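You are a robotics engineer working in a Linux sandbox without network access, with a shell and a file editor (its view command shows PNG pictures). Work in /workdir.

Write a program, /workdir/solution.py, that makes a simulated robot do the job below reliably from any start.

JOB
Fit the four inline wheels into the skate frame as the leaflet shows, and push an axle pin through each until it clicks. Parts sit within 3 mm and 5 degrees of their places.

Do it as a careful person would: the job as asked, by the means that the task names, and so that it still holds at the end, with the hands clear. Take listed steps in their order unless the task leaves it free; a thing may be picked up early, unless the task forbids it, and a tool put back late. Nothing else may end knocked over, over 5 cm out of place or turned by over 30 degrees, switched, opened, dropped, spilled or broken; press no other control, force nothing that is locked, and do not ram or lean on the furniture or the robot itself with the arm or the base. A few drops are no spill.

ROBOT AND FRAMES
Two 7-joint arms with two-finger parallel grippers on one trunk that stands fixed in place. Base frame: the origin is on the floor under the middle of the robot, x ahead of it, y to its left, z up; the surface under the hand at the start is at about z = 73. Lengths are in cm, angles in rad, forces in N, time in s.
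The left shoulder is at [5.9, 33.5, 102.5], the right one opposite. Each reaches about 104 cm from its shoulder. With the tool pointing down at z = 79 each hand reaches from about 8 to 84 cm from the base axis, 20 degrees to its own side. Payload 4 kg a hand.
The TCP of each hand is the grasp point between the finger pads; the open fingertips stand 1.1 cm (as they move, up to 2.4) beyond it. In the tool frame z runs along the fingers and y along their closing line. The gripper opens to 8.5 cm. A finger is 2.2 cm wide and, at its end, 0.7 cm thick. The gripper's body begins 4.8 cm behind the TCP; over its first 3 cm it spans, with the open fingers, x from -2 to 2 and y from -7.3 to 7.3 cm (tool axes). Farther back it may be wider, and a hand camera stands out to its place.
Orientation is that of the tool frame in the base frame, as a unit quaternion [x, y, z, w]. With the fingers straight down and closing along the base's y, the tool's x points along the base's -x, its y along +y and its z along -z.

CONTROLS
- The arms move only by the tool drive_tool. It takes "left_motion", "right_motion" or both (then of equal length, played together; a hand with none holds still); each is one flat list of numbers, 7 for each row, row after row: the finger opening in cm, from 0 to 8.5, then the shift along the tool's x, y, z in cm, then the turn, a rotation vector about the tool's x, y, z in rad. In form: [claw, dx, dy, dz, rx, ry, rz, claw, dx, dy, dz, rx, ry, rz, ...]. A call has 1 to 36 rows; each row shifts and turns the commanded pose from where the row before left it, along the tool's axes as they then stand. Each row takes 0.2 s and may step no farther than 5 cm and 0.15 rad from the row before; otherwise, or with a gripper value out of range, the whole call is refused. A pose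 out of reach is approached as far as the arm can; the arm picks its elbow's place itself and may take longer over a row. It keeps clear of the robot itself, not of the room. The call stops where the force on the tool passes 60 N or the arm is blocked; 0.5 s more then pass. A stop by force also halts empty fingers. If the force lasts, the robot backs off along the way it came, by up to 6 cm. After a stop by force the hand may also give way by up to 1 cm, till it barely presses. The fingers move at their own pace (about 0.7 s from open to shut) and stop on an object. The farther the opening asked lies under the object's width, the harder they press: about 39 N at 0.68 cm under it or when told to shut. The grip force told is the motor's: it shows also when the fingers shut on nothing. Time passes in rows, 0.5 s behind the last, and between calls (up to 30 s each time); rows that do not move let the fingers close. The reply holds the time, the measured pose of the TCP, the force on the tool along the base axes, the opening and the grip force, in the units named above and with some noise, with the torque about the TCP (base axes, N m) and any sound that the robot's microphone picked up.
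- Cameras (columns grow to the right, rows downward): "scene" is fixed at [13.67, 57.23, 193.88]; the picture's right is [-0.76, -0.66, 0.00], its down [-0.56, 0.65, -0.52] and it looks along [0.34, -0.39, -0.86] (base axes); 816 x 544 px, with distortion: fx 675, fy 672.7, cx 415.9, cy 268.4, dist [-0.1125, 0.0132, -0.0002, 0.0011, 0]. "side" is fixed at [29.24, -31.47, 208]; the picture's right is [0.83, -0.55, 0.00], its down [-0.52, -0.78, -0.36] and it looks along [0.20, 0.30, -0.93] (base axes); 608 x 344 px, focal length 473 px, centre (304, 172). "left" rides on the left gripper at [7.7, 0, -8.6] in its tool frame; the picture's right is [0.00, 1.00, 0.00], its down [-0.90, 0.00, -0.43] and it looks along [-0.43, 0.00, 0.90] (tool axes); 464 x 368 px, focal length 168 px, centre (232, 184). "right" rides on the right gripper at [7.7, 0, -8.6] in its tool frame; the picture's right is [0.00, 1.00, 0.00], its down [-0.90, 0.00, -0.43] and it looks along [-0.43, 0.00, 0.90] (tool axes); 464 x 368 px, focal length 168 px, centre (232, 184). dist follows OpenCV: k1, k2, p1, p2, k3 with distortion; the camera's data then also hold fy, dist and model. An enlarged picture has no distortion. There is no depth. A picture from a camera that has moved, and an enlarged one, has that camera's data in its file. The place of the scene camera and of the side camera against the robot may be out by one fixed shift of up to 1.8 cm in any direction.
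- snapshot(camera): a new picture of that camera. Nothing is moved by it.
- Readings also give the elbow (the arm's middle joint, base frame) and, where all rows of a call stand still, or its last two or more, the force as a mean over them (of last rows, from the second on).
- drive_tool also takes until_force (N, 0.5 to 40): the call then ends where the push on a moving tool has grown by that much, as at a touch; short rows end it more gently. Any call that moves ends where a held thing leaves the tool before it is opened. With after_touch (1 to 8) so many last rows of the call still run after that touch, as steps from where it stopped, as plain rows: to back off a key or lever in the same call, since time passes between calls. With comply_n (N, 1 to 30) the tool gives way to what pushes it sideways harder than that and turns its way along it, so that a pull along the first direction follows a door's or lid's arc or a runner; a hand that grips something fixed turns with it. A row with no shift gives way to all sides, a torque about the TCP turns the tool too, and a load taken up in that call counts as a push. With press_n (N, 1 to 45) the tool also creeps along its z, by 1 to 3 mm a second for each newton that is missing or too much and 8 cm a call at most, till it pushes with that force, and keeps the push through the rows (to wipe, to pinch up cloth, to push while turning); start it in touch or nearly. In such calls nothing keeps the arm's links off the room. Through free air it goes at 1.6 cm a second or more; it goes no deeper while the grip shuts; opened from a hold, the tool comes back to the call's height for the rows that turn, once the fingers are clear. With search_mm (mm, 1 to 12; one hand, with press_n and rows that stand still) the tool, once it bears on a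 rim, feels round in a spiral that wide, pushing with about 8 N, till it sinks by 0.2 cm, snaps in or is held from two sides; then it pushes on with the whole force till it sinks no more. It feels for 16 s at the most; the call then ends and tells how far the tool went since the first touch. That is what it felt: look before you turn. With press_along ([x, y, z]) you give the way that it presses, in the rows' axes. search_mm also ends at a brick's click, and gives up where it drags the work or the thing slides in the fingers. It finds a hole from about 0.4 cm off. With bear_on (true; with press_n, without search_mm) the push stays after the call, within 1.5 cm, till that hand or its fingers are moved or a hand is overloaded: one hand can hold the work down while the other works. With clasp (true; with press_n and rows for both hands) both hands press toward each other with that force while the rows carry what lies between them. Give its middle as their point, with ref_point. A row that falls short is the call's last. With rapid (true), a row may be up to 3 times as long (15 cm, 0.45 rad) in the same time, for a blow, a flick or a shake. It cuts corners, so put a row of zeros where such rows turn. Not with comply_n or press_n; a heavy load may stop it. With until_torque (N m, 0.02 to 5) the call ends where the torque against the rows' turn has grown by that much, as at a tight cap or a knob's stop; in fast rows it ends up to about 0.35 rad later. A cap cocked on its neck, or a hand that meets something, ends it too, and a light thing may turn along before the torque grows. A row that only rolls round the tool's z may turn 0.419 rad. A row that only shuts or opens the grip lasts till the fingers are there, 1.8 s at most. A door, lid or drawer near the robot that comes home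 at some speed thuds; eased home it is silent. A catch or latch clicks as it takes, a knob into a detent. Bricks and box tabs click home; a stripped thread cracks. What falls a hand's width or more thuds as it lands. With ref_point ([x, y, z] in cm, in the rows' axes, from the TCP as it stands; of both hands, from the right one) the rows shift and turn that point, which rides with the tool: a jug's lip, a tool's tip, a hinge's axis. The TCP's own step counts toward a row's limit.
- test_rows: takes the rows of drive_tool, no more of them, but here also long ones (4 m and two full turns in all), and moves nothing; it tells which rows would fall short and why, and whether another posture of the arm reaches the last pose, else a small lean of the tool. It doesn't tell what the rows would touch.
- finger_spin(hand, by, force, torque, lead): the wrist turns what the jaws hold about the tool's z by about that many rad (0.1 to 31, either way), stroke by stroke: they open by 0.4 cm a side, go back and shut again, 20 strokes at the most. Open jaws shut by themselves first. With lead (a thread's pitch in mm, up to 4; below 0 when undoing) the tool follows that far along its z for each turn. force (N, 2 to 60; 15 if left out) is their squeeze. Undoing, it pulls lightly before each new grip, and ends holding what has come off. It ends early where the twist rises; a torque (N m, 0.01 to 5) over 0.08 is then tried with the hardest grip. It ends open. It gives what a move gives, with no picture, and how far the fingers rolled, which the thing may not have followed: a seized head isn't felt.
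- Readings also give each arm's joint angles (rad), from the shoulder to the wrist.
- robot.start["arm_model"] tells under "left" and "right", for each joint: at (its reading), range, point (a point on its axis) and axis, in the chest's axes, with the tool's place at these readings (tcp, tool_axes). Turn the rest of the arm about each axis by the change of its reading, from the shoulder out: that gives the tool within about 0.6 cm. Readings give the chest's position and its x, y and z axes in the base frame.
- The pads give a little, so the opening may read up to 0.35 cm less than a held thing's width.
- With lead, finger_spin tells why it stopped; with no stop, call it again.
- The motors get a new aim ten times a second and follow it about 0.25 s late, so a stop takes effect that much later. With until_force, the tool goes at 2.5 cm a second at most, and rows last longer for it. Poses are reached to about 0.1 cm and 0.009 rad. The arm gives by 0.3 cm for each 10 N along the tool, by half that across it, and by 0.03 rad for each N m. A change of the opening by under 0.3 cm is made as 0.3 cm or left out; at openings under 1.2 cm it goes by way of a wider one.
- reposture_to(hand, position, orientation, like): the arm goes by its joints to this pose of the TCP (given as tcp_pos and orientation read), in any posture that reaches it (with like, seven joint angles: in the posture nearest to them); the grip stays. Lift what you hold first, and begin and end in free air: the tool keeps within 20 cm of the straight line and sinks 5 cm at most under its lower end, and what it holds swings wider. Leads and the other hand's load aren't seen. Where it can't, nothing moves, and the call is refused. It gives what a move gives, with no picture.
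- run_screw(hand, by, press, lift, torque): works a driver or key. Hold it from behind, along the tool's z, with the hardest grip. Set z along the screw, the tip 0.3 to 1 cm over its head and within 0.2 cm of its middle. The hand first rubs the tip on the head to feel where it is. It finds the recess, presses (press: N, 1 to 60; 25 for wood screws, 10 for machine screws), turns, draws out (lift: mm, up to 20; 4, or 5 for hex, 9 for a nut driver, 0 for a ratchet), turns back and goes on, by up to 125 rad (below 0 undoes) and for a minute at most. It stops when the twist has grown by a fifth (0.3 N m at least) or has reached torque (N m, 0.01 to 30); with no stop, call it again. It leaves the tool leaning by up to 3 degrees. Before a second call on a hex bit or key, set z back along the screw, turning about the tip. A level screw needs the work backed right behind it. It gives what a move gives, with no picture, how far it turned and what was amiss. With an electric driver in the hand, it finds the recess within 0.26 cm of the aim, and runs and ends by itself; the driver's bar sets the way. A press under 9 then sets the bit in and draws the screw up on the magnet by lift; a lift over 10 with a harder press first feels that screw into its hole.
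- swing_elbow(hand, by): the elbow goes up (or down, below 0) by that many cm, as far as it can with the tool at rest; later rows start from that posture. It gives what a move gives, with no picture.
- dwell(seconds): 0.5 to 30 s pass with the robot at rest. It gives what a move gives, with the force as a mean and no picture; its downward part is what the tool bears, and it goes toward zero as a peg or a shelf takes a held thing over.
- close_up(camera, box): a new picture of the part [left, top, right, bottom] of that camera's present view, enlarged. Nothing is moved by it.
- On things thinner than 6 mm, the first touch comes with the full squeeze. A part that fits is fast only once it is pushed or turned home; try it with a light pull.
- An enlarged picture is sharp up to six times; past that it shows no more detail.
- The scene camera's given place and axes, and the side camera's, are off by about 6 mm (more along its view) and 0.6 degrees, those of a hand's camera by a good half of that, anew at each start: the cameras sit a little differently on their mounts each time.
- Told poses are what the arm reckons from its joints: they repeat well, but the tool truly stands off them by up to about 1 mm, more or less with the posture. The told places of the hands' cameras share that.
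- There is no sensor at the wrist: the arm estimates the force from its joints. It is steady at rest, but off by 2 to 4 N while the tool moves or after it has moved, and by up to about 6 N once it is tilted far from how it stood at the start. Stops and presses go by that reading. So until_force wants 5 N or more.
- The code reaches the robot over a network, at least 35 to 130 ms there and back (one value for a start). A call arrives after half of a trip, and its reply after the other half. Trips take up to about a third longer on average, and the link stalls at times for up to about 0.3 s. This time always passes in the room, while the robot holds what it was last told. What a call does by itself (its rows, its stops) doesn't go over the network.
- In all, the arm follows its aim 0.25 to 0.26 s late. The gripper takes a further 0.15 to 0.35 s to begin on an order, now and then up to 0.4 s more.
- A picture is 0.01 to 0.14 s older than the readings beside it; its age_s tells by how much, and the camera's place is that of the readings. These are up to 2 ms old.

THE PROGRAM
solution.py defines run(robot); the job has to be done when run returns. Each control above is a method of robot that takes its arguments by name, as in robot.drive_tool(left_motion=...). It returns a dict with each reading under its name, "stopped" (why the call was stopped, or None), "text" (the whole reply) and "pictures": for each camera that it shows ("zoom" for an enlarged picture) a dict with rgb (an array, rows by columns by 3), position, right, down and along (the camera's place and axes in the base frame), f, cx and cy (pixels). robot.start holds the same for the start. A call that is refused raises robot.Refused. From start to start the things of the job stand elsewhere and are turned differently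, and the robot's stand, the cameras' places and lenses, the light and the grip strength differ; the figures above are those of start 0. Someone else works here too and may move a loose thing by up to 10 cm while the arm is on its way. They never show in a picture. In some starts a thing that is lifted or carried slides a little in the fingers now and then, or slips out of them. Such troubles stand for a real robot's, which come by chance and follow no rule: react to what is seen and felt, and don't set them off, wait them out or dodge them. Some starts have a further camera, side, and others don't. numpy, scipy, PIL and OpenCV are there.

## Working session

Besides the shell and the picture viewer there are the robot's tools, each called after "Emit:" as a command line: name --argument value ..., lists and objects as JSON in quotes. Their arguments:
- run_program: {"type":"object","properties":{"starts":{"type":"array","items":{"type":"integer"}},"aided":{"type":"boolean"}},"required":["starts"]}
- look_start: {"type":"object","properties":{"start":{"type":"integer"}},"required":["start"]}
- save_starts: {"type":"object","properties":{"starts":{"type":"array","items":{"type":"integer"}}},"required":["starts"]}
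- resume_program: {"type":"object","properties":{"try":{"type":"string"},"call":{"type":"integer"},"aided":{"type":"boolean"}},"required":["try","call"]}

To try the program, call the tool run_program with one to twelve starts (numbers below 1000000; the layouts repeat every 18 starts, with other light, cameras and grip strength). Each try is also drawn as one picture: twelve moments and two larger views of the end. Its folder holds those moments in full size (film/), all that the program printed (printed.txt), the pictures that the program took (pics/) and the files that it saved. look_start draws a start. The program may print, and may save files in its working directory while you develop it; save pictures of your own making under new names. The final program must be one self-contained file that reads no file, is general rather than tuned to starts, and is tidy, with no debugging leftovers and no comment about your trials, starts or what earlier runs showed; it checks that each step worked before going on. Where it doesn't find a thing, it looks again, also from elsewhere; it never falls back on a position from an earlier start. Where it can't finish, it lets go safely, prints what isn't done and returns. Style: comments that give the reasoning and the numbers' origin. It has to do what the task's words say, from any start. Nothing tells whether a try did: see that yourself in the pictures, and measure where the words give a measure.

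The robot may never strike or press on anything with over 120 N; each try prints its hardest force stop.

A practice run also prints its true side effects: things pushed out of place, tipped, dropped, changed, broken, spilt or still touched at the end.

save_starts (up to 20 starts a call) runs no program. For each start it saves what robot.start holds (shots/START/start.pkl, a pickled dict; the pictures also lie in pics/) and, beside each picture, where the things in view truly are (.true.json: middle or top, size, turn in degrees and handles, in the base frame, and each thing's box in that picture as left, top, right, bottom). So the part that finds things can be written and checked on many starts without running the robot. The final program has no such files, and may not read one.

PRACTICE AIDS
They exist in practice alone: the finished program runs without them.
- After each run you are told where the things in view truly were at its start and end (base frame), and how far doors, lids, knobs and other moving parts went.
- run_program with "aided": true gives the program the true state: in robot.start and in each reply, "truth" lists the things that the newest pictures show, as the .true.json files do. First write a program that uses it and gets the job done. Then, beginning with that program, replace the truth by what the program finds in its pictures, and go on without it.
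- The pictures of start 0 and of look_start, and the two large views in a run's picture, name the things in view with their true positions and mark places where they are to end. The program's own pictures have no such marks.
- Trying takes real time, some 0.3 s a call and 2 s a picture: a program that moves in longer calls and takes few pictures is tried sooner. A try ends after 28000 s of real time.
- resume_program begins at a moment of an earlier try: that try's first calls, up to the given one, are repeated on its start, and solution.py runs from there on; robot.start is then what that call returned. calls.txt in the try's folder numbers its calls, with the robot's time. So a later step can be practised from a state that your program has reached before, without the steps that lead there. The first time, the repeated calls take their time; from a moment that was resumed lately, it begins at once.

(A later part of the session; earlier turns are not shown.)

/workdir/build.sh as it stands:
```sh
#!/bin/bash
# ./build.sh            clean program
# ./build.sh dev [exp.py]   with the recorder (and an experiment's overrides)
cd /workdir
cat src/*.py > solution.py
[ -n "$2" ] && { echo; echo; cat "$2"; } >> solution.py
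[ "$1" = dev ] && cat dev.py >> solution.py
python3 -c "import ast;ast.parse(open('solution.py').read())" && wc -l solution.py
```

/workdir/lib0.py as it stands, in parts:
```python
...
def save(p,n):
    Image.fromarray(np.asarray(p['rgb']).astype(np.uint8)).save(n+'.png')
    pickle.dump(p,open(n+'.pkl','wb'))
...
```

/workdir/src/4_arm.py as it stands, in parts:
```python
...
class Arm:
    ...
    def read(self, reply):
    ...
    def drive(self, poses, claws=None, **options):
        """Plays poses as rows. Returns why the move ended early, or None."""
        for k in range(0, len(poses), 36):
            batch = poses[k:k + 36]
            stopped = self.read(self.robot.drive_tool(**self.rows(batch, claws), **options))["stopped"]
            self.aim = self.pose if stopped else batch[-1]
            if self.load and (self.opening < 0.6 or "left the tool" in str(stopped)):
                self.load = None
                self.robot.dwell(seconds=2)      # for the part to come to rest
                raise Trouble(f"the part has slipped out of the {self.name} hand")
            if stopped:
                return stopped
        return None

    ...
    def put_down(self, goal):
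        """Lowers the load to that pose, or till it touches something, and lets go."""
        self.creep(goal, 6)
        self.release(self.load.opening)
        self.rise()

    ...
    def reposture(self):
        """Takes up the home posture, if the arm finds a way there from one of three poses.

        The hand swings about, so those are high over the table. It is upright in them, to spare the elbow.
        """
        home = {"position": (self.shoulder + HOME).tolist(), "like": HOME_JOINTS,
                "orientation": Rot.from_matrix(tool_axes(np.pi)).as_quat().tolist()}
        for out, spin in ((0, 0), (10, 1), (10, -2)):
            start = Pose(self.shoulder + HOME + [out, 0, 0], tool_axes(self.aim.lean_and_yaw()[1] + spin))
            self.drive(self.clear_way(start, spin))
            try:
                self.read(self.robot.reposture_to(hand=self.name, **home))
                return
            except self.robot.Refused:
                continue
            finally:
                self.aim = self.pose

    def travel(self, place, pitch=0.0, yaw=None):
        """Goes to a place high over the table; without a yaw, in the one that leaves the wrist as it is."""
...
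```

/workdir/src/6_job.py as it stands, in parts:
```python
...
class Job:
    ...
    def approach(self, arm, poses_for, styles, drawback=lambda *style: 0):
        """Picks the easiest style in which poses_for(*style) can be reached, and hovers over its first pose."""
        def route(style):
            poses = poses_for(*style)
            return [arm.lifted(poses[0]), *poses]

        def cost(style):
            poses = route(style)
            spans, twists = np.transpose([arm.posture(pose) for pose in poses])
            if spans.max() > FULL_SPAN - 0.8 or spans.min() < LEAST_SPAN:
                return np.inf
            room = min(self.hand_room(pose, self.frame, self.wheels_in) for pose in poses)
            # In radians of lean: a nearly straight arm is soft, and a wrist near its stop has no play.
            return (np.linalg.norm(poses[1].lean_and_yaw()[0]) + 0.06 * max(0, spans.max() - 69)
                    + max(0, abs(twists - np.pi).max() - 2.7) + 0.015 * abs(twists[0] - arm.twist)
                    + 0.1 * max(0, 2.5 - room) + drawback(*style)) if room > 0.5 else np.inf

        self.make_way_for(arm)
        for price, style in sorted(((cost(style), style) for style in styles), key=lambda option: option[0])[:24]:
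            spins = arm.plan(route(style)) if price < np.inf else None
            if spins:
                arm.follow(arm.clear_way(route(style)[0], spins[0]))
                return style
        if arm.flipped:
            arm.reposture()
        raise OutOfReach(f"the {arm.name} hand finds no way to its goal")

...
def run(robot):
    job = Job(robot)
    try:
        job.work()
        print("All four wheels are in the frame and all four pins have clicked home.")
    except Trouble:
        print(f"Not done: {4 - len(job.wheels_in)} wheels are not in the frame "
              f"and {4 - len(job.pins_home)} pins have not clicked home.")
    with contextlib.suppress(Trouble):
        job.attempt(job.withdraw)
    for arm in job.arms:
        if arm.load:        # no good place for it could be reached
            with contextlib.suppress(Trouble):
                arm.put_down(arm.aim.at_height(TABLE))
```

```bash
cd /workdir && python3 - <<'EOF'
def sub(f, a, b):
    s = open(f).read(); assert s.count(a) == 1, (f, a, s.count(a)); open(f, 'w').write(s.replace(a, b))
sub('src/4_arm.py', '''            try:
                self.read(self.robot.reposture_to(hand=self.name, **home))
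                return
            except self.robot.Refused:
                continue
            finally:
                self.aim = self.pose
''', '''            self.aim = self.pose
            with contextlib.suppress(self.robot.Refused):
                self.read(self.robot.reposture_to(hand=self.name, **home))
                self.aim = self.pose
                return
''')
sub('src/6_job.py', '''            with contextlib.suppress(Trouble):
                arm.put_down(''', '''            with contextlib.suppress(Trouble, robot.Refused):
                arm.put_down(''')
sub('src/6_job.py', '''        print(f"Not done: {4 - len(job.wheels_in)} wheels are not in the frame "
              f"and {4 - len(job.pins_home)} pins have not clicked home.")
''', '''        print(f"Not done: {4 - len(job.wheels_in)} of the wheels and {4 - len(job.pins_home)} of the pins "
              "are still to be fitted.")
''')
sub('src/6_job.py', '''        if arm.flipped:
            arm.reposture()
        raise''', '''        if arm.flipped:     # the next try may do better from the home posture
            arm.reposture()
        raise''')
EOF
./build.sh && cp solution.py old/clean_b.py && diff <(cat old/v4/*.py) solution.py; awk 'length>120' solution.py | wc -l; python3 -m pyflakes solution.py 2>&1 | head; grep -n -i -E "start [0-9]|trial|run [0-9]|debug|open\(|pickle|truth" solution.py
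```

```text
1605 solution.py
546a547,556
> def fit_held_wheel(view, colour, tool, guess):
>     """A wheel in tool axes, and its support. It may slide between the pads, and swing if they hold its tyre.
> 
>     Its outline is the same to either side of edge on, so the seal has to tell which way it has swung.
>     """
>     fits = [fit_wheel([view], colour, tool, Pose(guess.p, turn([0, swing, 0]) @ guess.R),
>                       [0.5, 0.05, 0.5, 0.05, 0.05], 1.2) for swing in (0, -0.25, 0.25, -0.5, 0.5)]
>     return max(fits, key=lambda found: found[1] + 0.3 * view.share("red", near_seal(view, tool.carry(found[0]), 0.8)))
> 
> 
803,804c813,820
<     def cruise(self, goal, spin):
<         self.follow([self.lifted(pose) for pose in between(self.aim, goal, spin, 3.0, 0.13)])
---
>     def put_down(self, goal):
>         """Lowers the load to that pose, or till it touches something, and lets go."""
>         self.creep(goal, 6)
>         self.release(self.load.opening)
>         self.rise()
> 
>     def clear_way(self, goal, spin):
>         return [self.lifted(pose) for pose in between(self.aim, goal, spin, 3.0, 0.13)]
812,817c828,841
<         """Takes up the home posture. The hand swings about, so it first goes to that place, high over the table."""
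<         home = Pose(self.shoulder + HOME, tool_axes(np.pi))
<         self.drive(between(self.aim, Pose(home.p, self.aim.R), 0, 3.0, 0.13))
<         self.read(self.robot.reposture_to(hand=self.name, position=home.p.tolist(), like=HOME_JOINTS,
<                                           orientation=Rot.from_matrix(home.R).as_quat().tolist()))
<         self.aim = self.pose
---
>         """Takes up the home posture, if the arm finds a way there from one of three poses.
> 
>         The hand swings about, so those are high over the table. It is upright in them, to spare the elbow.
>         """
>         home = {"position": (self.shoulder + HOME).tolist(), "like": HOME_JOINTS,
>                 "orientation": Rot.from_matrix(tool_axes(np.pi)).as_quat().tolist()}
>         for out, spin in ((0, 0), (10, 1), (10, -2)):
>             start = Pose(self.shoulder + HOME + [out, 0, 0], tool_axes(self.aim.lean_and_yaw()[1] + spin))
>             self.drive(self.clear_way(start, spin))
>             self.aim = self.pose
>             with contextlib.suppress(self.robot.Refused):
>                 self.read(self.robot.reposture_to(hand=self.name, **home))
>                 self.aim = self.pose
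>                 return
827c851
<                 return self.cruise(goal, spins[0])
---
>                 return self.follow(self.clear_way(goal, spins[0]))
1039c1063
<                 arm.cruise(route(style)[0], spins[0])
---
>                 arm.follow(arm.clear_way(route(style)[0], spins[0]))
1040a1065,1066
>         if arm.flipped:     # the next try may do better from the home posture
>             arm.reposture()
1327c1353,1354
<         self.approach(arm, vantage, [(yaw,) for yaw in YAWS])
---
>         # The farther the hand is from the table's near edge, the less a wheel that slips can fall over it.
>         self.approach(arm, vantage, [(yaw,) for yaw in YAWS], lambda yaw: -0.05 * vantage(yaw)[0].p[0])
1346,1348c1373
<         arm.creep(tool, 6)
<         arm.release(grip.opening)
<         arm.rise()
---
>         arm.put_down(tool)
1398c1423
<         held, share = fit_wheel([view], COLOUR_AT[hole], arm.pose, grip.held, [0.5, 0.05, 0.5, 0.05, 0.05], 1.2)
---
>         held, share = fit_held_wheel(view, COLOUR_AT[hole], arm.pose, grip.held)
1536c1561
<                     if arm.flipped:
---
>                     if arm.flipped and not arm.load:        # a load is better kept low and over the table
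1573,1574c1598,1599
<         print(f"Not done: {4 - len(job.wheels_in)} wheels are not in the frame "
<               f"and {4 - len(job.pins_home)} pins have not clicked home.")
---
>         print(f"Not done: {4 - len(job.wheels_in)} of the wheels and {4 - len(job.pins_home)} of the pins "
>               "are still to be fitted.")
1576a1602,1605
>     for arm in job.arms:
>         if arm.load:        # no good place for it could be reached
>             with contextlib.suppress(Trouble, robot.Refused):
>                 arm.put_down(arm.aim.at_height(TABLE))
0
python3.13: No module named pyflakes
```

Emit:
run_program --starts '[111,315,400,401,402,403,404,405,406,407,408,409]'

```text
start 111: the program ran to its end; ended at 474 s after 311 calls; force stops 0; side effects: none; picture: runs/044_start111/film.png
truly, at the start (base frame, cm): skate frame middle [57.3, 4.4, 77.4], turned 136.0 degrees; orange inline wheel middle [65.1, 37.1, 77.4], turned -104.0 degrees; teal inline wheel middle [55.7, 39.4, 77.4], turned -104.0 degrees; teal inline wheel middle [62.6, 27.0, 77.4], turned -104.0 degrees; orange inline wheel middle [53.3, 29.3, 77.4], turned -104.0 degrees; axle pin middle [63.7, -19.4, 75.3], turned -86.0 degrees; axle pin middle [64.1, -24.2, 75.3], turned -86.0 degrees; axle pin middle [64.5, -29.0, 75.3], turned -86.0 degrees; axle pin middle [64.9, -33.8, 75.3], turned -86.0 degrees; skate wheel board middle [59.2, 33.2, 74.1], turned -104.0 degrees; axle pin board middle [63.1, -26.7, 74.2], turned -86.0 degrees
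truly, at the end (base frame, cm): skate frame middle [57.2, -3.9, 77.4], turned 136.0 degrees; orange inline wheel middle [65.3, -11.8, 80.6], turned -44.0 degrees; teal inline wheel middle [54.5, -1.3, 80.6], turned 136.0 degrees; teal inline wheel middle [59.9, -6.6, 80.6], turned -44.0 degrees; orange inline wheel middle [49.1, 3.9, 80.6], turned -44.0 degrees; axle pin middle [54.9, -1.0, 80.6], turned 136.0 degrees; axle pin middle [65.7, -11.4, 80.7], turned 136.0 degrees; axle pin middle [60.3, -6.2, 80.7], turned 136.0 degrees; axle pin middle [49.5, 4.2, 80.6], turned 136.0 degrees; skate wheel board middle [58.9, 33.2, 74.1], turned -103.0 degrees
Trouble: the part has slipped out of the left hand.
All four wheels are in the frame and all four pins have clicked home.

start 315: the program ran to its end; ended at 483 s after 330 calls; force stops 0; side effects: none; picture: runs/044_start315/film.png
truly, at the start (base frame, cm): skate frame middle [61.5, 9.7, 77.4], turned 87.0 degrees; orange inline wheel middle [60.5, 42.3, 77.4], turned -97.0 degrees; teal inline wheel middle [51.0, 43.4, 77.4], turned -97.0 degrees; teal inline wheel middle [59.3, 32.0, 77.4], turned -97.0 degrees; orange inline wheel middle [49.8, 33.1, 77.4], turned -97.0 degrees; axle pin middle [59.4, -10.7, 75.3], turned -94.0 degrees; axle pin middle [59.0, -15.5, 75.3], turned -94.0 degrees; axle pin middle [58.7, -20.3, 75.3], turned -94.0 degrees; axle pin middle [58.3, -25.1, 75.3], turned -94.0 degrees; skate wheel board middle [55.2, 37.7, 74.1], turned -97.0 degrees; axle pin board middle [57.7, -17.8, 74.2], turned -94.0 degrees
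truly, at the end (base frame, cm): skate frame middle [57.0, 8.2, 77.4], turned 70.0 degrees; orange inline wheel middle [53.1, -2.3, 80.6], turned -110.0 degrees; teal inline wheel middle [58.3, 11.8, 80.6], turned -110.0 degrees; teal inline wheel middle [55.7, 4.7, 80.6], turned -110.0 degrees; orange inline wheel middle [60.9, 18.8, 80.6], turned -110.0 degrees; axle pin middle [61.3, 18.6, 80.6], turned 70.0 degrees; axle pin middle [58.7, 11.6, 80.6], turned 70.0 degrees; axle pin middle [53.6, -2.5, 80.7], turned 70.0 degrees; axle pin middle [56.1, 4.5, 80.6], turned 70.0 degrees; skate wheel board middle [55.0, 37.7, 74.1], turned -97.0 degrees
Trouble: the part has slipped out of the left hand.
Trouble: the part has slipped out of the left hand.
All four wheels are in the frame and all four pins have clicked home.

start 400: the program ran to its end; ended at 393 s after 277 calls; force stops 0; side effects: none; picture: runs/044_start400/film.png
truly, at the start (base frame, cm): skate frame middle [55.6, 6.7, 77.4], turned -170.0 degrees; orange inline wheel middle [63.0, 39.7, 77.4], turned -104.0 degrees; teal inline wheel middle [53.7, 42.0, 77.4], turned -104.0 degrees; teal inline wheel middle [60.4, 29.6, 77.4], turned -104.0 degrees; orange inline wheel middle [51.1, 32.0, 77.4], turned -104.0 degrees; axle pin middle [53.2, -9.6, 75.3], turned -91.0 degrees; axle pin middle [53.1, -14.4, 75.3], turned -91.0 degrees; axle pin middle [53.1, -19.2, 75.3], turned -91.0 degrees; axle pin middle [53.0, -24.0, 75.3], turned -91.0 degrees; axle pin board middle [52.0, -16.8, 74.2], turned -91.0 degrees; skate wheel board middle [57.1, 35.8, 74.1], turned -104.0 degrees
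truly, at the end (base frame, cm): skate frame middle [55.6, 6.7, 77.4], turned -170.0 degrees; orange inline wheel middle [66.7, 8.6, 80.6], turned -170.0 degrees; teal inline wheel middle [51.9, 6.0, 80.6], turned -170.0 degrees; teal inline wheel middle [59.3, 7.3, 80.6], turned -170.0 degrees; orange inline wheel middle [44.5, 4.8, 80.6], turned -170.0 degrees; axle pin middle [44.4, 5.3, 80.6], turned -170.0 degrees; axle pin middle [51.8, 6.6, 80.6], turned -170.0 degrees; axle pin middle [59.2, 7.8, 80.6], turned -170.0 degrees; axle pin middle [66.6, 9.1, 80.7], turned -170.0 degrees; skate wheel board middle [57.0, 35.8, 74.1], turned -104.0 degrees
All four wheels are in the frame and all four pins have clicked home.

start 401: the program ran to its end; ended at 415 s after 284 calls; force stops 0; side effects: none; picture: runs/044_start401/film.png
truly, at the start (base frame, cm): skate frame middle [58.0, 15.9, 77.4], turned 170.0 degrees; orange inline wheel middle [60.5, 43.8, 77.4], turned -81.0 degrees; teal inline wheel middle [51.0, 42.4, 77.4], turned -81.0 degrees; teal inline wheel middle [62.0, 33.6, 77.4], turned -81.0 degrees; orange inline wheel middle [52.5, 32.1, 77.4], turned -81.0 degrees; axle pin middle [62.1, -15.6, 75.3], turned -116.0 degrees; axle pin middle [60.0, -20.0, 75.3], turned -116.0 degrees; axle pin middle [57.9, -24.3, 75.3], turned -116.0 degrees; axle pin middle [55.8, -28.6, 75.3], turned -116.0 degrees; axle pin board middle [57.9, -21.6, 74.2], turned -116.0 degrees; skate wheel board middle [56.5, 38.0, 74.1], turned -81.0 degrees
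truly, at the end (base frame, cm): skate frame middle [57.9, 5.2, 77.4], turned 179.0 degrees; orange inline wheel middle [69.1, 4.9, 80.6], turned 179.0 degrees; teal inline wheel middle [54.1, 5.2, 80.6], turned 179.0 degrees; teal inline wheel middle [61.6, 5.1, 80.6], turned 179.0 degrees; orange inline wheel middle [46.7, 5.4, 80.6], turned 179.0 degrees; axle pin middle [46.7, 5.9, 80.6], turned 179.0 degrees; axle pin middle [54.2, 5.7, 80.6], turned 179.0 degrees; axle pin middle [61.7, 5.6, 80.7], turned 179.0 degrees; axle pin middle [69.1, 5.4, 80.7], turned 179.0 degrees; skate wheel board middle [56.4, 38.0, 74.1], turned -81.0 degrees
All four wheels are in the frame and all four pins have clicked home.

start 402: the program ran to its end; ended at 401 s after 283 calls; force stops 0; side effects: none; picture: runs/044_start402/film.png
truly, at the start (base frame, cm): skate frame middle [66.1, -5.8, 77.4], turned -14.0 degrees; orange inline wheel middle [66.5, 27.8, 77.4], turned -88.0 degrees; teal inline wheel middle [56.9, 27.5, 77.4], turned -88.0 degrees; teal inline wheel middle [66.9, 17.4, 77.4], turned -88.0 degrees; orange inline wheel middle [57.3, 17.1, 77.4], turned -88.0 degrees; axle pin middle [68.4, -24.4, 75.3], turned -73.0 degrees; axle pin middle [69.8, -28.9, 75.3], turned -73.0 degrees; axle pin middle [71.2, -33.5, 75.3], turned -73.0 degrees; axle pin middle [72.6, -38.1, 75.3], turned -73.0 degrees; skate wheel board middle [61.9, 22.5, 74.1], turned -88.0 degrees; axle pin board middle [69.4, -31.6, 74.2], turned -73.0 degrees
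truly, at the end (base frame, cm): skate frame middle [66.1, -5.8, 77.4], turned -14.0 degrees; orange inline wheel middle [55.2, -3.1, 80.6], turned -14.0 degrees; teal inline wheel middle [69.7, -6.7, 80.6], turned 166.0 degrees; teal inline wheel middle [62.5, -4.9, 80.6], turned 166.0 degrees; orange inline wheel middle [77.0, -8.4, 80.6], turned -14.0 degrees; axle pin middle [55.1, -3.6, 80.7], turned -14.0 degrees; axle pin middle [62.3, -5.4, 80.7], turned -14.0 degrees; axle pin middle [69.6, -7.1, 80.6], turned -14.0 degrees; axle pin middle [76.9, -8.9, 80.6], turned -14.0 degrees
All four wheels are in the frame and all four pins have clicked home.

start 403: the program ran to its end; ended at 504 s after 359 calls; force stops 0; side effects: none; picture: runs/044_start403/film.png
truly, at the start (base frame, cm): skate frame middle [61.3, 8.7, 77.4], turned -21.0 degrees; orange inline wheel middle [60.2, 40.4, 77.4], turned -89.0 degrees; teal inline wheel middle [50.6, 40.3, 77.4], turned -89.0 degrees; teal inline wheel middle [60.4, 30.0, 77.4], turned -89.0 degrees; orange inline wheel middle [50.8, 29.9, 77.4], turned -89.0 degrees; axle pin middle [53.0, -17.4, 75.3], turned -58.0 degrees; axle pin middle [55.5, -21.5, 75.3], turned -58.0 degrees; axle pin middle [58.1, -25.6, 75.3], turned -58.0 degrees; axle pin middle [60.6, -29.6, 75.3], turned -58.0 degrees; axle pin board middle [55.8, -24.1, 74.2], turned -58.0 degrees; skate wheel board middle [55.5, 35.1, 74.1], turned -89.0 degrees
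truly, at the end (base frame, cm): skate frame middle [61.4, -1.0, 77.4], turned -22.0 degrees; orange inline wheel middle [51.0, 3.3, 80.6], turned 158.0 degrees; teal inline wheel middle [64.8, -2.4, 80.6], turned 158.0 degrees; teal inline wheel middle [57.9, 0.5, 80.6], turned -22.0 degrees; orange inline wheel middle [71.8, -5.3, 80.6], turned -22.0 degrees; axle pin middle [50.8, 2.9, 80.7], turned -22.0 degrees; axle pin middle [57.7, 0.0, 80.6], turned -22.0 degrees; axle pin middle [64.7, -2.9, 80.6], turned -22.0 degrees; axle pin middle [71.6, -5.7, 80.6], turned -22.0 degrees; skate wheel board middle [56.5, 35.1, 74.1], turned -88.0 degrees; axle pin board middle [55.9, -24.1, 74.2], turned -58.0 degrees
Trouble: the part has slipped out of the left hand.
Trouble: the fingers shut to 2.8 cm, not on the teal wheel's 2.4 cm.
Trouble: the part has slipped out of the left hand.
Trouble: the pin stuck at the mouth of its hole.
All four wheels are in the frame and all four pins have clicked home.

start 404: the program ran to its end; ended at 432 s after 281 calls; force stops 0; side effects: none; picture: runs/044_start404/film.png
truly, at the start (base frame, cm): skate frame middle [58.0, -12.4, 77.4], turned -161.0 degrees; orange inline wheel middle [58.9, 25.1, 77.4], turned -110.0 degrees; teal inline wheel middle [49.9, 28.4, 77.4], turned -110.0 degrees; teal inline wheel middle [55.4, 15.4, 77.4], turned -110.0 degrees; orange inline wheel middle [46.3, 18.6, 77.4], turned -110.0 degrees; axle pin middle [57.6, -33.5, 75.3], turned -74.0 degrees; axle pin middle [58.9, -38.1, 75.3], turned -74.0 degrees; axle pin middle [60.2, -42.7, 75.3], turned -74.0 degrees; axle pin middle [61.6, -47.3, 75.3], turned -74.0 degrees; axle pin board middle [58.5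, -40.7, 74.2], turned -74.0 degrees; skate wheel board middle [52.6, 21.9, 74.1], turned -110.0 degrees
truly, at the end (base frame, cm): skate frame middle [58.0, -12.4, 77.4], turned -160.0 degrees; orange inline wheel middle [68.6, -8.7, 80.6], turned -161.0 degrees; teal inline wheel middle [54.5, -13.7, 80.6], turned 20.0 degrees; teal inline wheel middle [61.6, -11.2, 80.6], turned -160.0 degrees; orange inline wheel middle [47.4, -16.2, 80.6], turned -160.0 degrees; axle pin middle [68.4, -8.2, 80.7], turned -160.0 degrees; axle pin middle [61.4, -10.7, 80.7], turned -160.0 degrees; axle pin middle [54.3, -13.2, 80.6], turned -160.0 degrees; axle pin middle [47.2, -15.7, 80.6], turned -160.0 degrees; axle pin board middle [58.5, -40.7, 74.2], turned -74.0 degrees; skate wheel board middle [52.6, 21.9, 74.1], turned -110.0 degrees
All four wheels are in the frame and all four pins have clicked home.

start 405: the program ran to its end; ended at 455 s after 298 calls; force stops 0; side effects: none; picture: runs/044_start405/film.png
truly, at the start (base frame, cm): skate frame middle [61.5, 9.7, 77.4], turned 87.0 degrees; orange inline wheel middle [60.5, 42.3, 77.4], turned -97.0 degrees; teal inline wheel middle [51.0, 43.4, 77.4], turned -97.0 degrees; teal inline wheel middle [59.3, 32.0, 77.4], turned -97.0 degrees; orange inline wheel middle [49.8, 33.1, 77.4], turned -97.0 degrees; axle pin middle [59.4, -10.7, 75.3], turned -94.0 degrees; axle pin middle [59.0, -15.5, 75.3], turned -94.0 degrees; axle pin middle [58.7, -20.3, 75.3], turned -94.0 degrees; axle pin middle [58.3, -25.1, 75.3], turned -94.0 degrees; axle pin board middle [57.7, -17.8, 74.2], turned -94.0 degrees; skate wheel board middle [55.2, 37.7, 74.1], turned -97.0 degrees
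truly, at the end (base frame, cm): skate frame middle [56.7, 8.3, 77.4], turned 69.0 degrees; orange inline wheel middle [52.6, -2.2, 80.6], turned -111.0 degrees; teal inline wheel middle [58.0, 11.8, 80.6], turned -111.0 degrees; teal inline wheel middle [55.3, 4.8, 80.6], turned -111.0 degrees; orange inline wheel middle [60.8, 18.7, 80.6], turned -111.0 degrees; axle pin middle [61.2, 18.6, 80.6], turned 69.0 degrees; axle pin middle [58.5, 11.6, 80.6], turned 69.0 degrees; axle pin middle [53.1, -2.4, 80.7], turned 69.0 degrees; axle pin middle [55.8, 4.6, 80.6], turned 69.0 degrees; skate wheel board middle [55.1, 37.7, 74.1], turned -97.0 degrees
Trouble: the pin has not clicked home.
All four wheels are in the frame and all four pins have clicked home.

start 406: the program ran to its end; ended at 463 s after 295 calls; force stops 0; side effects: none; picture: runs/044_start406/film.png
truly, at the start (base frame, cm): skate frame middle [65.7, -10.3, 77.4], turned 91.0 degrees; orange inline wheel middle [71.7, 22.4, 77.4], turned -114.0 degrees; teal inline wheel middle [62.9, 26.3, 77.4], turned -114.0 degrees; teal inline wheel middle [67.4, 12.9, 77.4], turned -114.0 degrees; orange inline wheel middle [58.7, 16.8, 77.4], turned -114.0 degrees; axle pin middle [60.6, -32.8, 75.3], turned -88.0 degrees; axle pin middle [60.8, -37.6, 75.3], turned -88.0 degrees; axle pin middle [60.9, -42.4, 75.3], turned -88.0 degrees; axle pin middle [61.1, -47.2, 75.3], turned -88.0 degrees; axle pin board middle [59.7, -40.0, 74.2], turned -88.0 degrees; skate wheel board middle [65.2, 19.6, 74.1], turned -114.0 degrees
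truly, at the end (base frame, cm): skate frame middle [61.0, -7.4, 77.4], turned 91.0 degrees; orange inline wheel middle [61.2, -18.6, 80.6], turned -89.0 degrees; teal inline wheel middle [60.9, -3.6, 80.6], turned -89.0 degrees; teal inline wheel middle [61.1, -11.1, 80.6], turned -89.0 degrees; orange inline wheel middle [60.8, 3.8, 80.6], turned -89.0 degrees; axle pin middle [61.7, -18.6, 80.7], turned 91.0 degrees; axle pin middle [61.6, -11.1, 80.7], turned 91.0 degrees; axle pin middle [61.4, -3.6, 80.6], turned 91.0 degrees; axle pin middle [61.3, 3.9, 80.6], turned 91.0 degrees; axle pin board middle [59.7, -40.0, 74.2], turned -88.0 degrees
All four wheels are in the frame and all four pins have clicked home.

start 407: the program ran to its end; ended at 460 s after 291 calls; force stops 0; side effects: none; picture: runs/044_start407/film.png
truly, at the start (base frame, cm): skate frame middle [71.5, 2.0, 77.4], turned -14.0 degrees; orange inline wheel middle [70.5, 27.1, 77.4], turned -115.0 degrees; teal inline wheel middle [61.8, 31.2, 77.4], turned -115.0 degrees; teal inline wheel middle [66.1, 17.7, 77.4], turned -115.0 degrees; orange inline wheel middle [57.4, 21.8, 77.4], turned -115.0 degrees; axle pin middle [60.2, -25.6, 75.3], turned -102.0 degrees; axle pin middle [59.1, -30.3, 75.3], turned -102.0 degrees; axle pin middle [58.1, -35.0, 75.3], turned -102.0 degrees; axle pin middle [57.1, -39.6, 75.3], turned -102.0 degrees; axle pin board middle [57.5, -32.4, 74.2], turned -102.0 degrees; skate wheel board middle [63.9, 24.4, 74.1], turned -115.0 degrees
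truly, at the end (base frame, cm): skate frame middle [65.4, 2.0, 77.4], turned -14.0 degrees; orange inline wheel middle [54.5, 4.8, 80.6], turned 166.0 degrees; teal inline wheel middle [69.1, 1.1, 80.6], turned 166.0 degrees; teal inline wheel middle [61.8, 3.0, 80.6], turned 166.0 degrees; orange inline wheel middle [76.3, -0.7, 80.6], turned 166.0 degrees; axle pin middle [54.4, 4.3, 80.7], turned -14.0 degrees; axle pin middle [61.7, 2.5, 80.6], turned -14.0 degrees; axle pin middle [68.9, 0.6, 80.6], turned -14.0 degrees; axle pin middle [76.2, -1.2, 80.6], turned -14.0 degrees; axle pin board middle [57.5, -32.5, 74.2], turned -102.0 degrees
All four wheels are in the frame and all four pins have clicked home.

start 408: the program ran to its end; ended at 486 s after 329 calls; force stops 0; side effects: none; picture: runs/044_start408/film.png
truly, at the start (base frame, cm): skate frame middle [72.0, -5.5, 77.4], turned 75.0 degrees; orange inline wheel middle [70.7, 26.7, 77.4], turned -88.0 degrees; teal inline wheel middle [61.1, 26.4, 77.4], turned -88.0 degrees; teal inline wheel middle [71.0, 16.3, 77.4], turned -88.0 degrees; orange inline wheel middle [61.4, 16.0, 77.4], turned -88.0 degrees; axle pin middle [65.9, -30.6, 75.3], turned -105.0 degrees; axle pin middle [64.7, -35.3, 75.3], turned -105.0 degrees; axle pin middle [63.5, -39.9, 75.3], turned -105.0 degrees; axle pin middle [62.3, -44.6, 75.3], turned -105.0 degrees; skate wheel board middle [66.0, 21.3, 74.1], turned -88.0 degrees; axle pin board middle [63.0, -37.3, 74.2], turned -105.0 degrees
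truly, at the end (base frame, cm): skate frame middle [62.8, -5.4, 77.4], turned 75.0 degrees; orange inline wheel middle [59.9, -16.3, 80.6], turned -105.0 degrees; teal inline wheel middle [63.7, -1.7, 80.6], turned -105.0 degrees; teal inline wheel middle [61.8, -9.0, 80.6], turned -105.0 degrees; orange inline wheel middle [65.6, 5.5, 80.6], turned -105.0 degrees; axle pin middle [60.4, -16.4, 80.7], turned 75.0 degrees; axle pin middle [62.3, -9.1, 80.7], turned 75.0 degrees; axle pin middle [64.2, -1.9, 80.6], turned 75.0 degrees; axle pin middle [66.1, 5.4, 80.6], turned 75.0 degrees; axle pin board middle [63.0, -37.3, 74.2], turned -105.0 degrees
Trouble: the part has slipped out of the left hand.
Trouble: the part has slipped out of the left hand.
All four wheels are in the frame and all four pins have clicked home.

start 409: the program ran to its end; ended at 389 s after 275 calls; force stops 0; side effects: none; picture: runs/044_start409/film.png
truly, at the start (base frame, cm): skate frame middle [54.5, -7.3, 77.4], turned -52.0 degrees; orange inline wheel middle [58.1, 25.0, 77.4], turned -89.0 degrees; teal inline wheel middle [48.5, 24.7, 77.4], turned -89.0 degrees; teal inline wheel middle [58.3, 14.6, 77.4], turned -89.0 degrees; orange inline wheel middle [48.7, 14.3, 77.4], turned -89.0 degrees; axle pin middle [61.6, -27.1, 75.3], turned -88.0 degrees; axle pin middle [61.7, -31.9, 75.3], turned -88.0 degrees; axle pin middle [61.9, -36.7, 75.3], turned -88.0 degrees; axle pin middle [62.0, -41.5, 75.3], turned -88.0 degrees; skate wheel board middle [53.4, 19.6, 74.1], turned -89.0 degrees; axle pin board middle [60.7, -34.3, 74.2], turned -88.0 degrees
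truly, at the end (base frame, cm): skate frame middle [54.5, -7.3, 77.4], turned -52.0 degrees; orange inline wheel middle [47.7, 1.7, 80.6], turned -52.0 degrees; teal inline wheel middle [56.8, -10.3, 80.6], turned -52.0 degrees; teal inline wheel middle [52.2, -4.3, 80.6], turned -52.0 degrees; orange inline wheel middle [61.4, -16.2, 80.6], turned -52.0 degrees; axle pin middle [47.3, 1.3, 80.7], turned -52.0 degrees; axle pin middle [51.8, -4.6, 80.6], turned -52.0 degrees; axle pin middle [56.4, -10.6, 80.6], turned -52.0 degrees; axle pin middle [60.9, -16.5, 80.6], turned -52.0 degrees; axle pin board middle [60.7, -34.3, 74.2], turned -88.0 degrees
All four wheels are in the frame and all four pins have clicked home.
```

```bash
cd /workdir && cmp solution.py old/clean_b.py && cmp solution.py runs/044_start409/solution.py && echo same && python3 - <<'EOF'
import numpy as np
# true end places: frame (x, y, yaw), wheels (orange, teal, teal, orange), pins
E={111:((57.2,-3.9,136),[(65.3,-11.8),(54.5,-1.3),(59.9,-6.6),(49.1,3.9)],[(54.9,-1.0),(65.7,-11.4),(60.3,-6.2),(49.5,4.2)]),
315:((57.0,8.2,70),[(53.1,-2.3),(58.3,11.8),(55.7,4.7),(60.9,18.8)],[(61.3,18.6),(58.7,11.6),(53.6,-2.5),(56.1,4.5)]),
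400:((55.6,6.7,-170),[(66.7,8.6),(51.9,6.0),(59.3,7.3),(44.5,4.8)],[(44.4,5.3),(51.8,6.6),(59.2,7.8),(66.6,9.1)]),
401:((57.9,5.2,179),[(69.1,4.9),(54.1,5.2),(61.6,5.1),(46.7,5.4)],[(46.7,5.9),(54.2,5.7),(61.7,5.6),(69.1,5.4)]),
402:((66.1,-5.8,-14),[(55.2,-3.1),(69.7,-6.7),(62.5,-4.9),(77.0,-8.4)],[(55.1,-3.6),(62.3,-5.4),(69.6,-7.1),(76.9,-8.9)]),
403:((61.4,-1.0,-22),[(51.0,3.3),(64.8,-2.4),(57.9,0.5),(71.8,-5.3)],[(50.8,2.9),(57.7,0.0),(64.7,-2.9),(71.6,-5.7)]),
404:((58.0,-12.4,-160),[(68.6,-8.7),(54.5,-13.7),(61.6,-11.2),(47.4,-16.2)],[(68.4,-8.2),(61.4,-10.7),(54.3,-13.2),(47.2,-15.7)]),
405:((56.7,8.3,69),[(52.6,-2.2),(58.0,11.8),(55.3,4.8),(60.8,18.7)],[(61.2,18.6),(58.5,11.6),(53.1,-2.4),(55.8,4.6)]),
406:((61.0,-7.4,91),[(61.2,-18.6),(60.9,-3.6),(61.1,-11.1),(60.8,3.8)],[(61.7,-18.6),(61.6,-11.1),(61.4,-3.6),(61.3,3.9)]),
407:((65.4,2.0,-14),[(54.5,4.8),(69.1,1.1),(61.8,3.0),(76.3,-0.7)],[(54.4,4.3),(61.7,2.5),(68.9,0.6),(76.2,-1.2)]),
408:((62.8,-5.4,75),[(59.9,-16.3),(63.7,-1.7),(61.8,-9.0),(65.6,5.5)],[(60.4,-16.4),(62.3,-9.1),(64.2,-1.9),(66.1,5.4)]),
409:((54.5,-7.3,-52),[(47.7,1.7),(56.8,-10.3),(52.2,-4.3),(61.4,-16.2)],[(47.3,1.3),(51.8,-4.6),(56.4,-10.6),(60.9,-16.5)])}
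for s,(f,w,p) in E.items():
    a=np.radians(f[2]);R=np.array([[np.cos(a),-np.sin(a)],[np.sin(a),np.cos(a)]])
    W=(np.array(w)-f[:2])@R;P=(np.array(p)-f[:2])@R
    ew=np.hypot(abs(W[:,0])-[11.25,3.75,3.75,11.25],W[:,1]);P=P[P[:,0].argsort()]
    print(s,'wheel err max %.2f'%ew.max(),'pin along err %.2f'%abs(P[:,0]-[-11.25,-3.75,3.75,11.25]).max(),'pin offset',P[:,1].round(2))
from PIL import Image
m=Image.new('RGB',(640*3,400*4))
for i,s in enumerate(E):
    im=Image.open(f'runs/044_start{s}/film.png').convert('RGB');m.paste(im.crop((0,600,640,1000)),(i%3*640,i//3*400))
m.save('/tmp/end44.png')
EOF
```

```text
same
111 wheel err max 0.10 pin along err 0.08 pin offset [-0.51 -0.5  -0.49 -0.48]
315 wheel err max 0.09 pin along err 0.03 pin offset [-0.46 -0.42 -0.43 -0.48]
400 wheel err max 0.06 pin along err 0.02 pin offset [-0.45 -0.46 -0.56 -0.57]
401 wheel err max 0.11 pin along err 0.06 pin offset [-0.4  -0.47 -0.44 -0.5 ]
402 wheel err max 0.12 pin along err 0.04 pin offset [-0.53 -0.53 -0.41 -0.4 ]
403 wheel err max 0.10 pin along err 0.06 pin offset [-0.35 -0.46 -0.53 -0.54]
404 wheel err max 0.15 pin along err 0.04 pin offset [-0.39 -0.43 -0.51 -0.59]
405 wheel err max 0.12 pin along err 0.03 pin offset [-0.47 -0.49 -0.5  -0.51]
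406 wheel err max 0.06 pin along err 0.04 pin offset [-0.5  -0.54 -0.47 -0.5 ]
407 wheel err max 0.10 pin along err 0.04 pin offset [-0.43 -0.41 -0.51 -0.49]
408 wheel err max 0.12 pin along err 0.05 pin offset [-0.53 -0.47 -0.45 -0.39]
409 wheel err max 0.18 pin along err 0.06 pin offset [-0.38 -0.47 -0.53 -0.62]
```

View /tmp/end44.png

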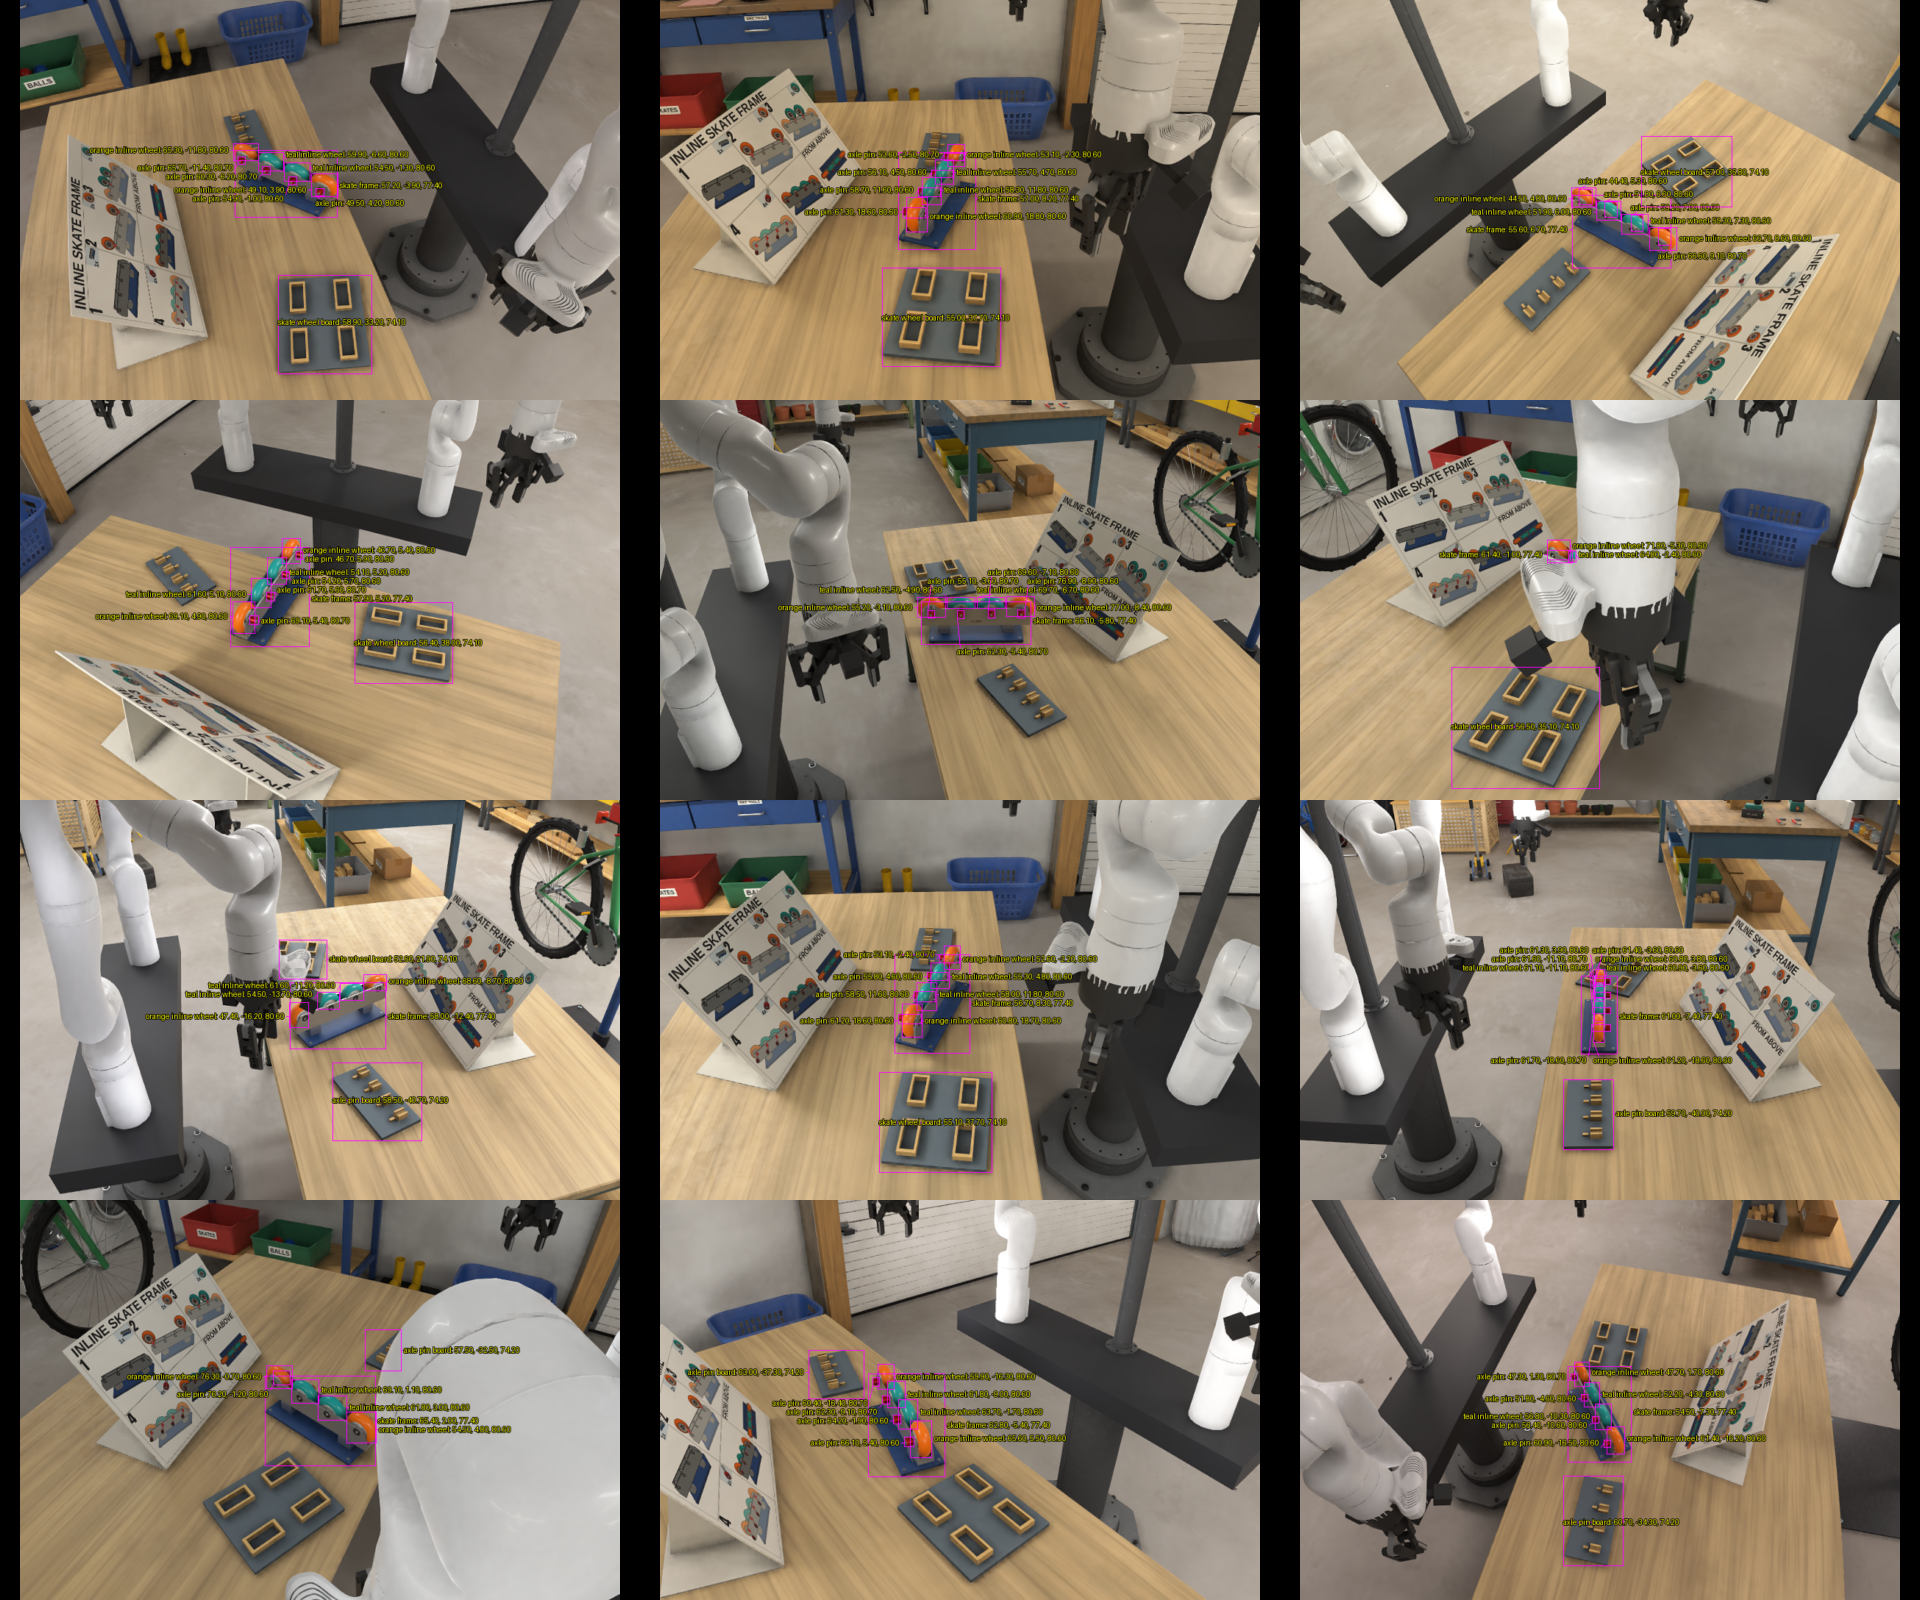

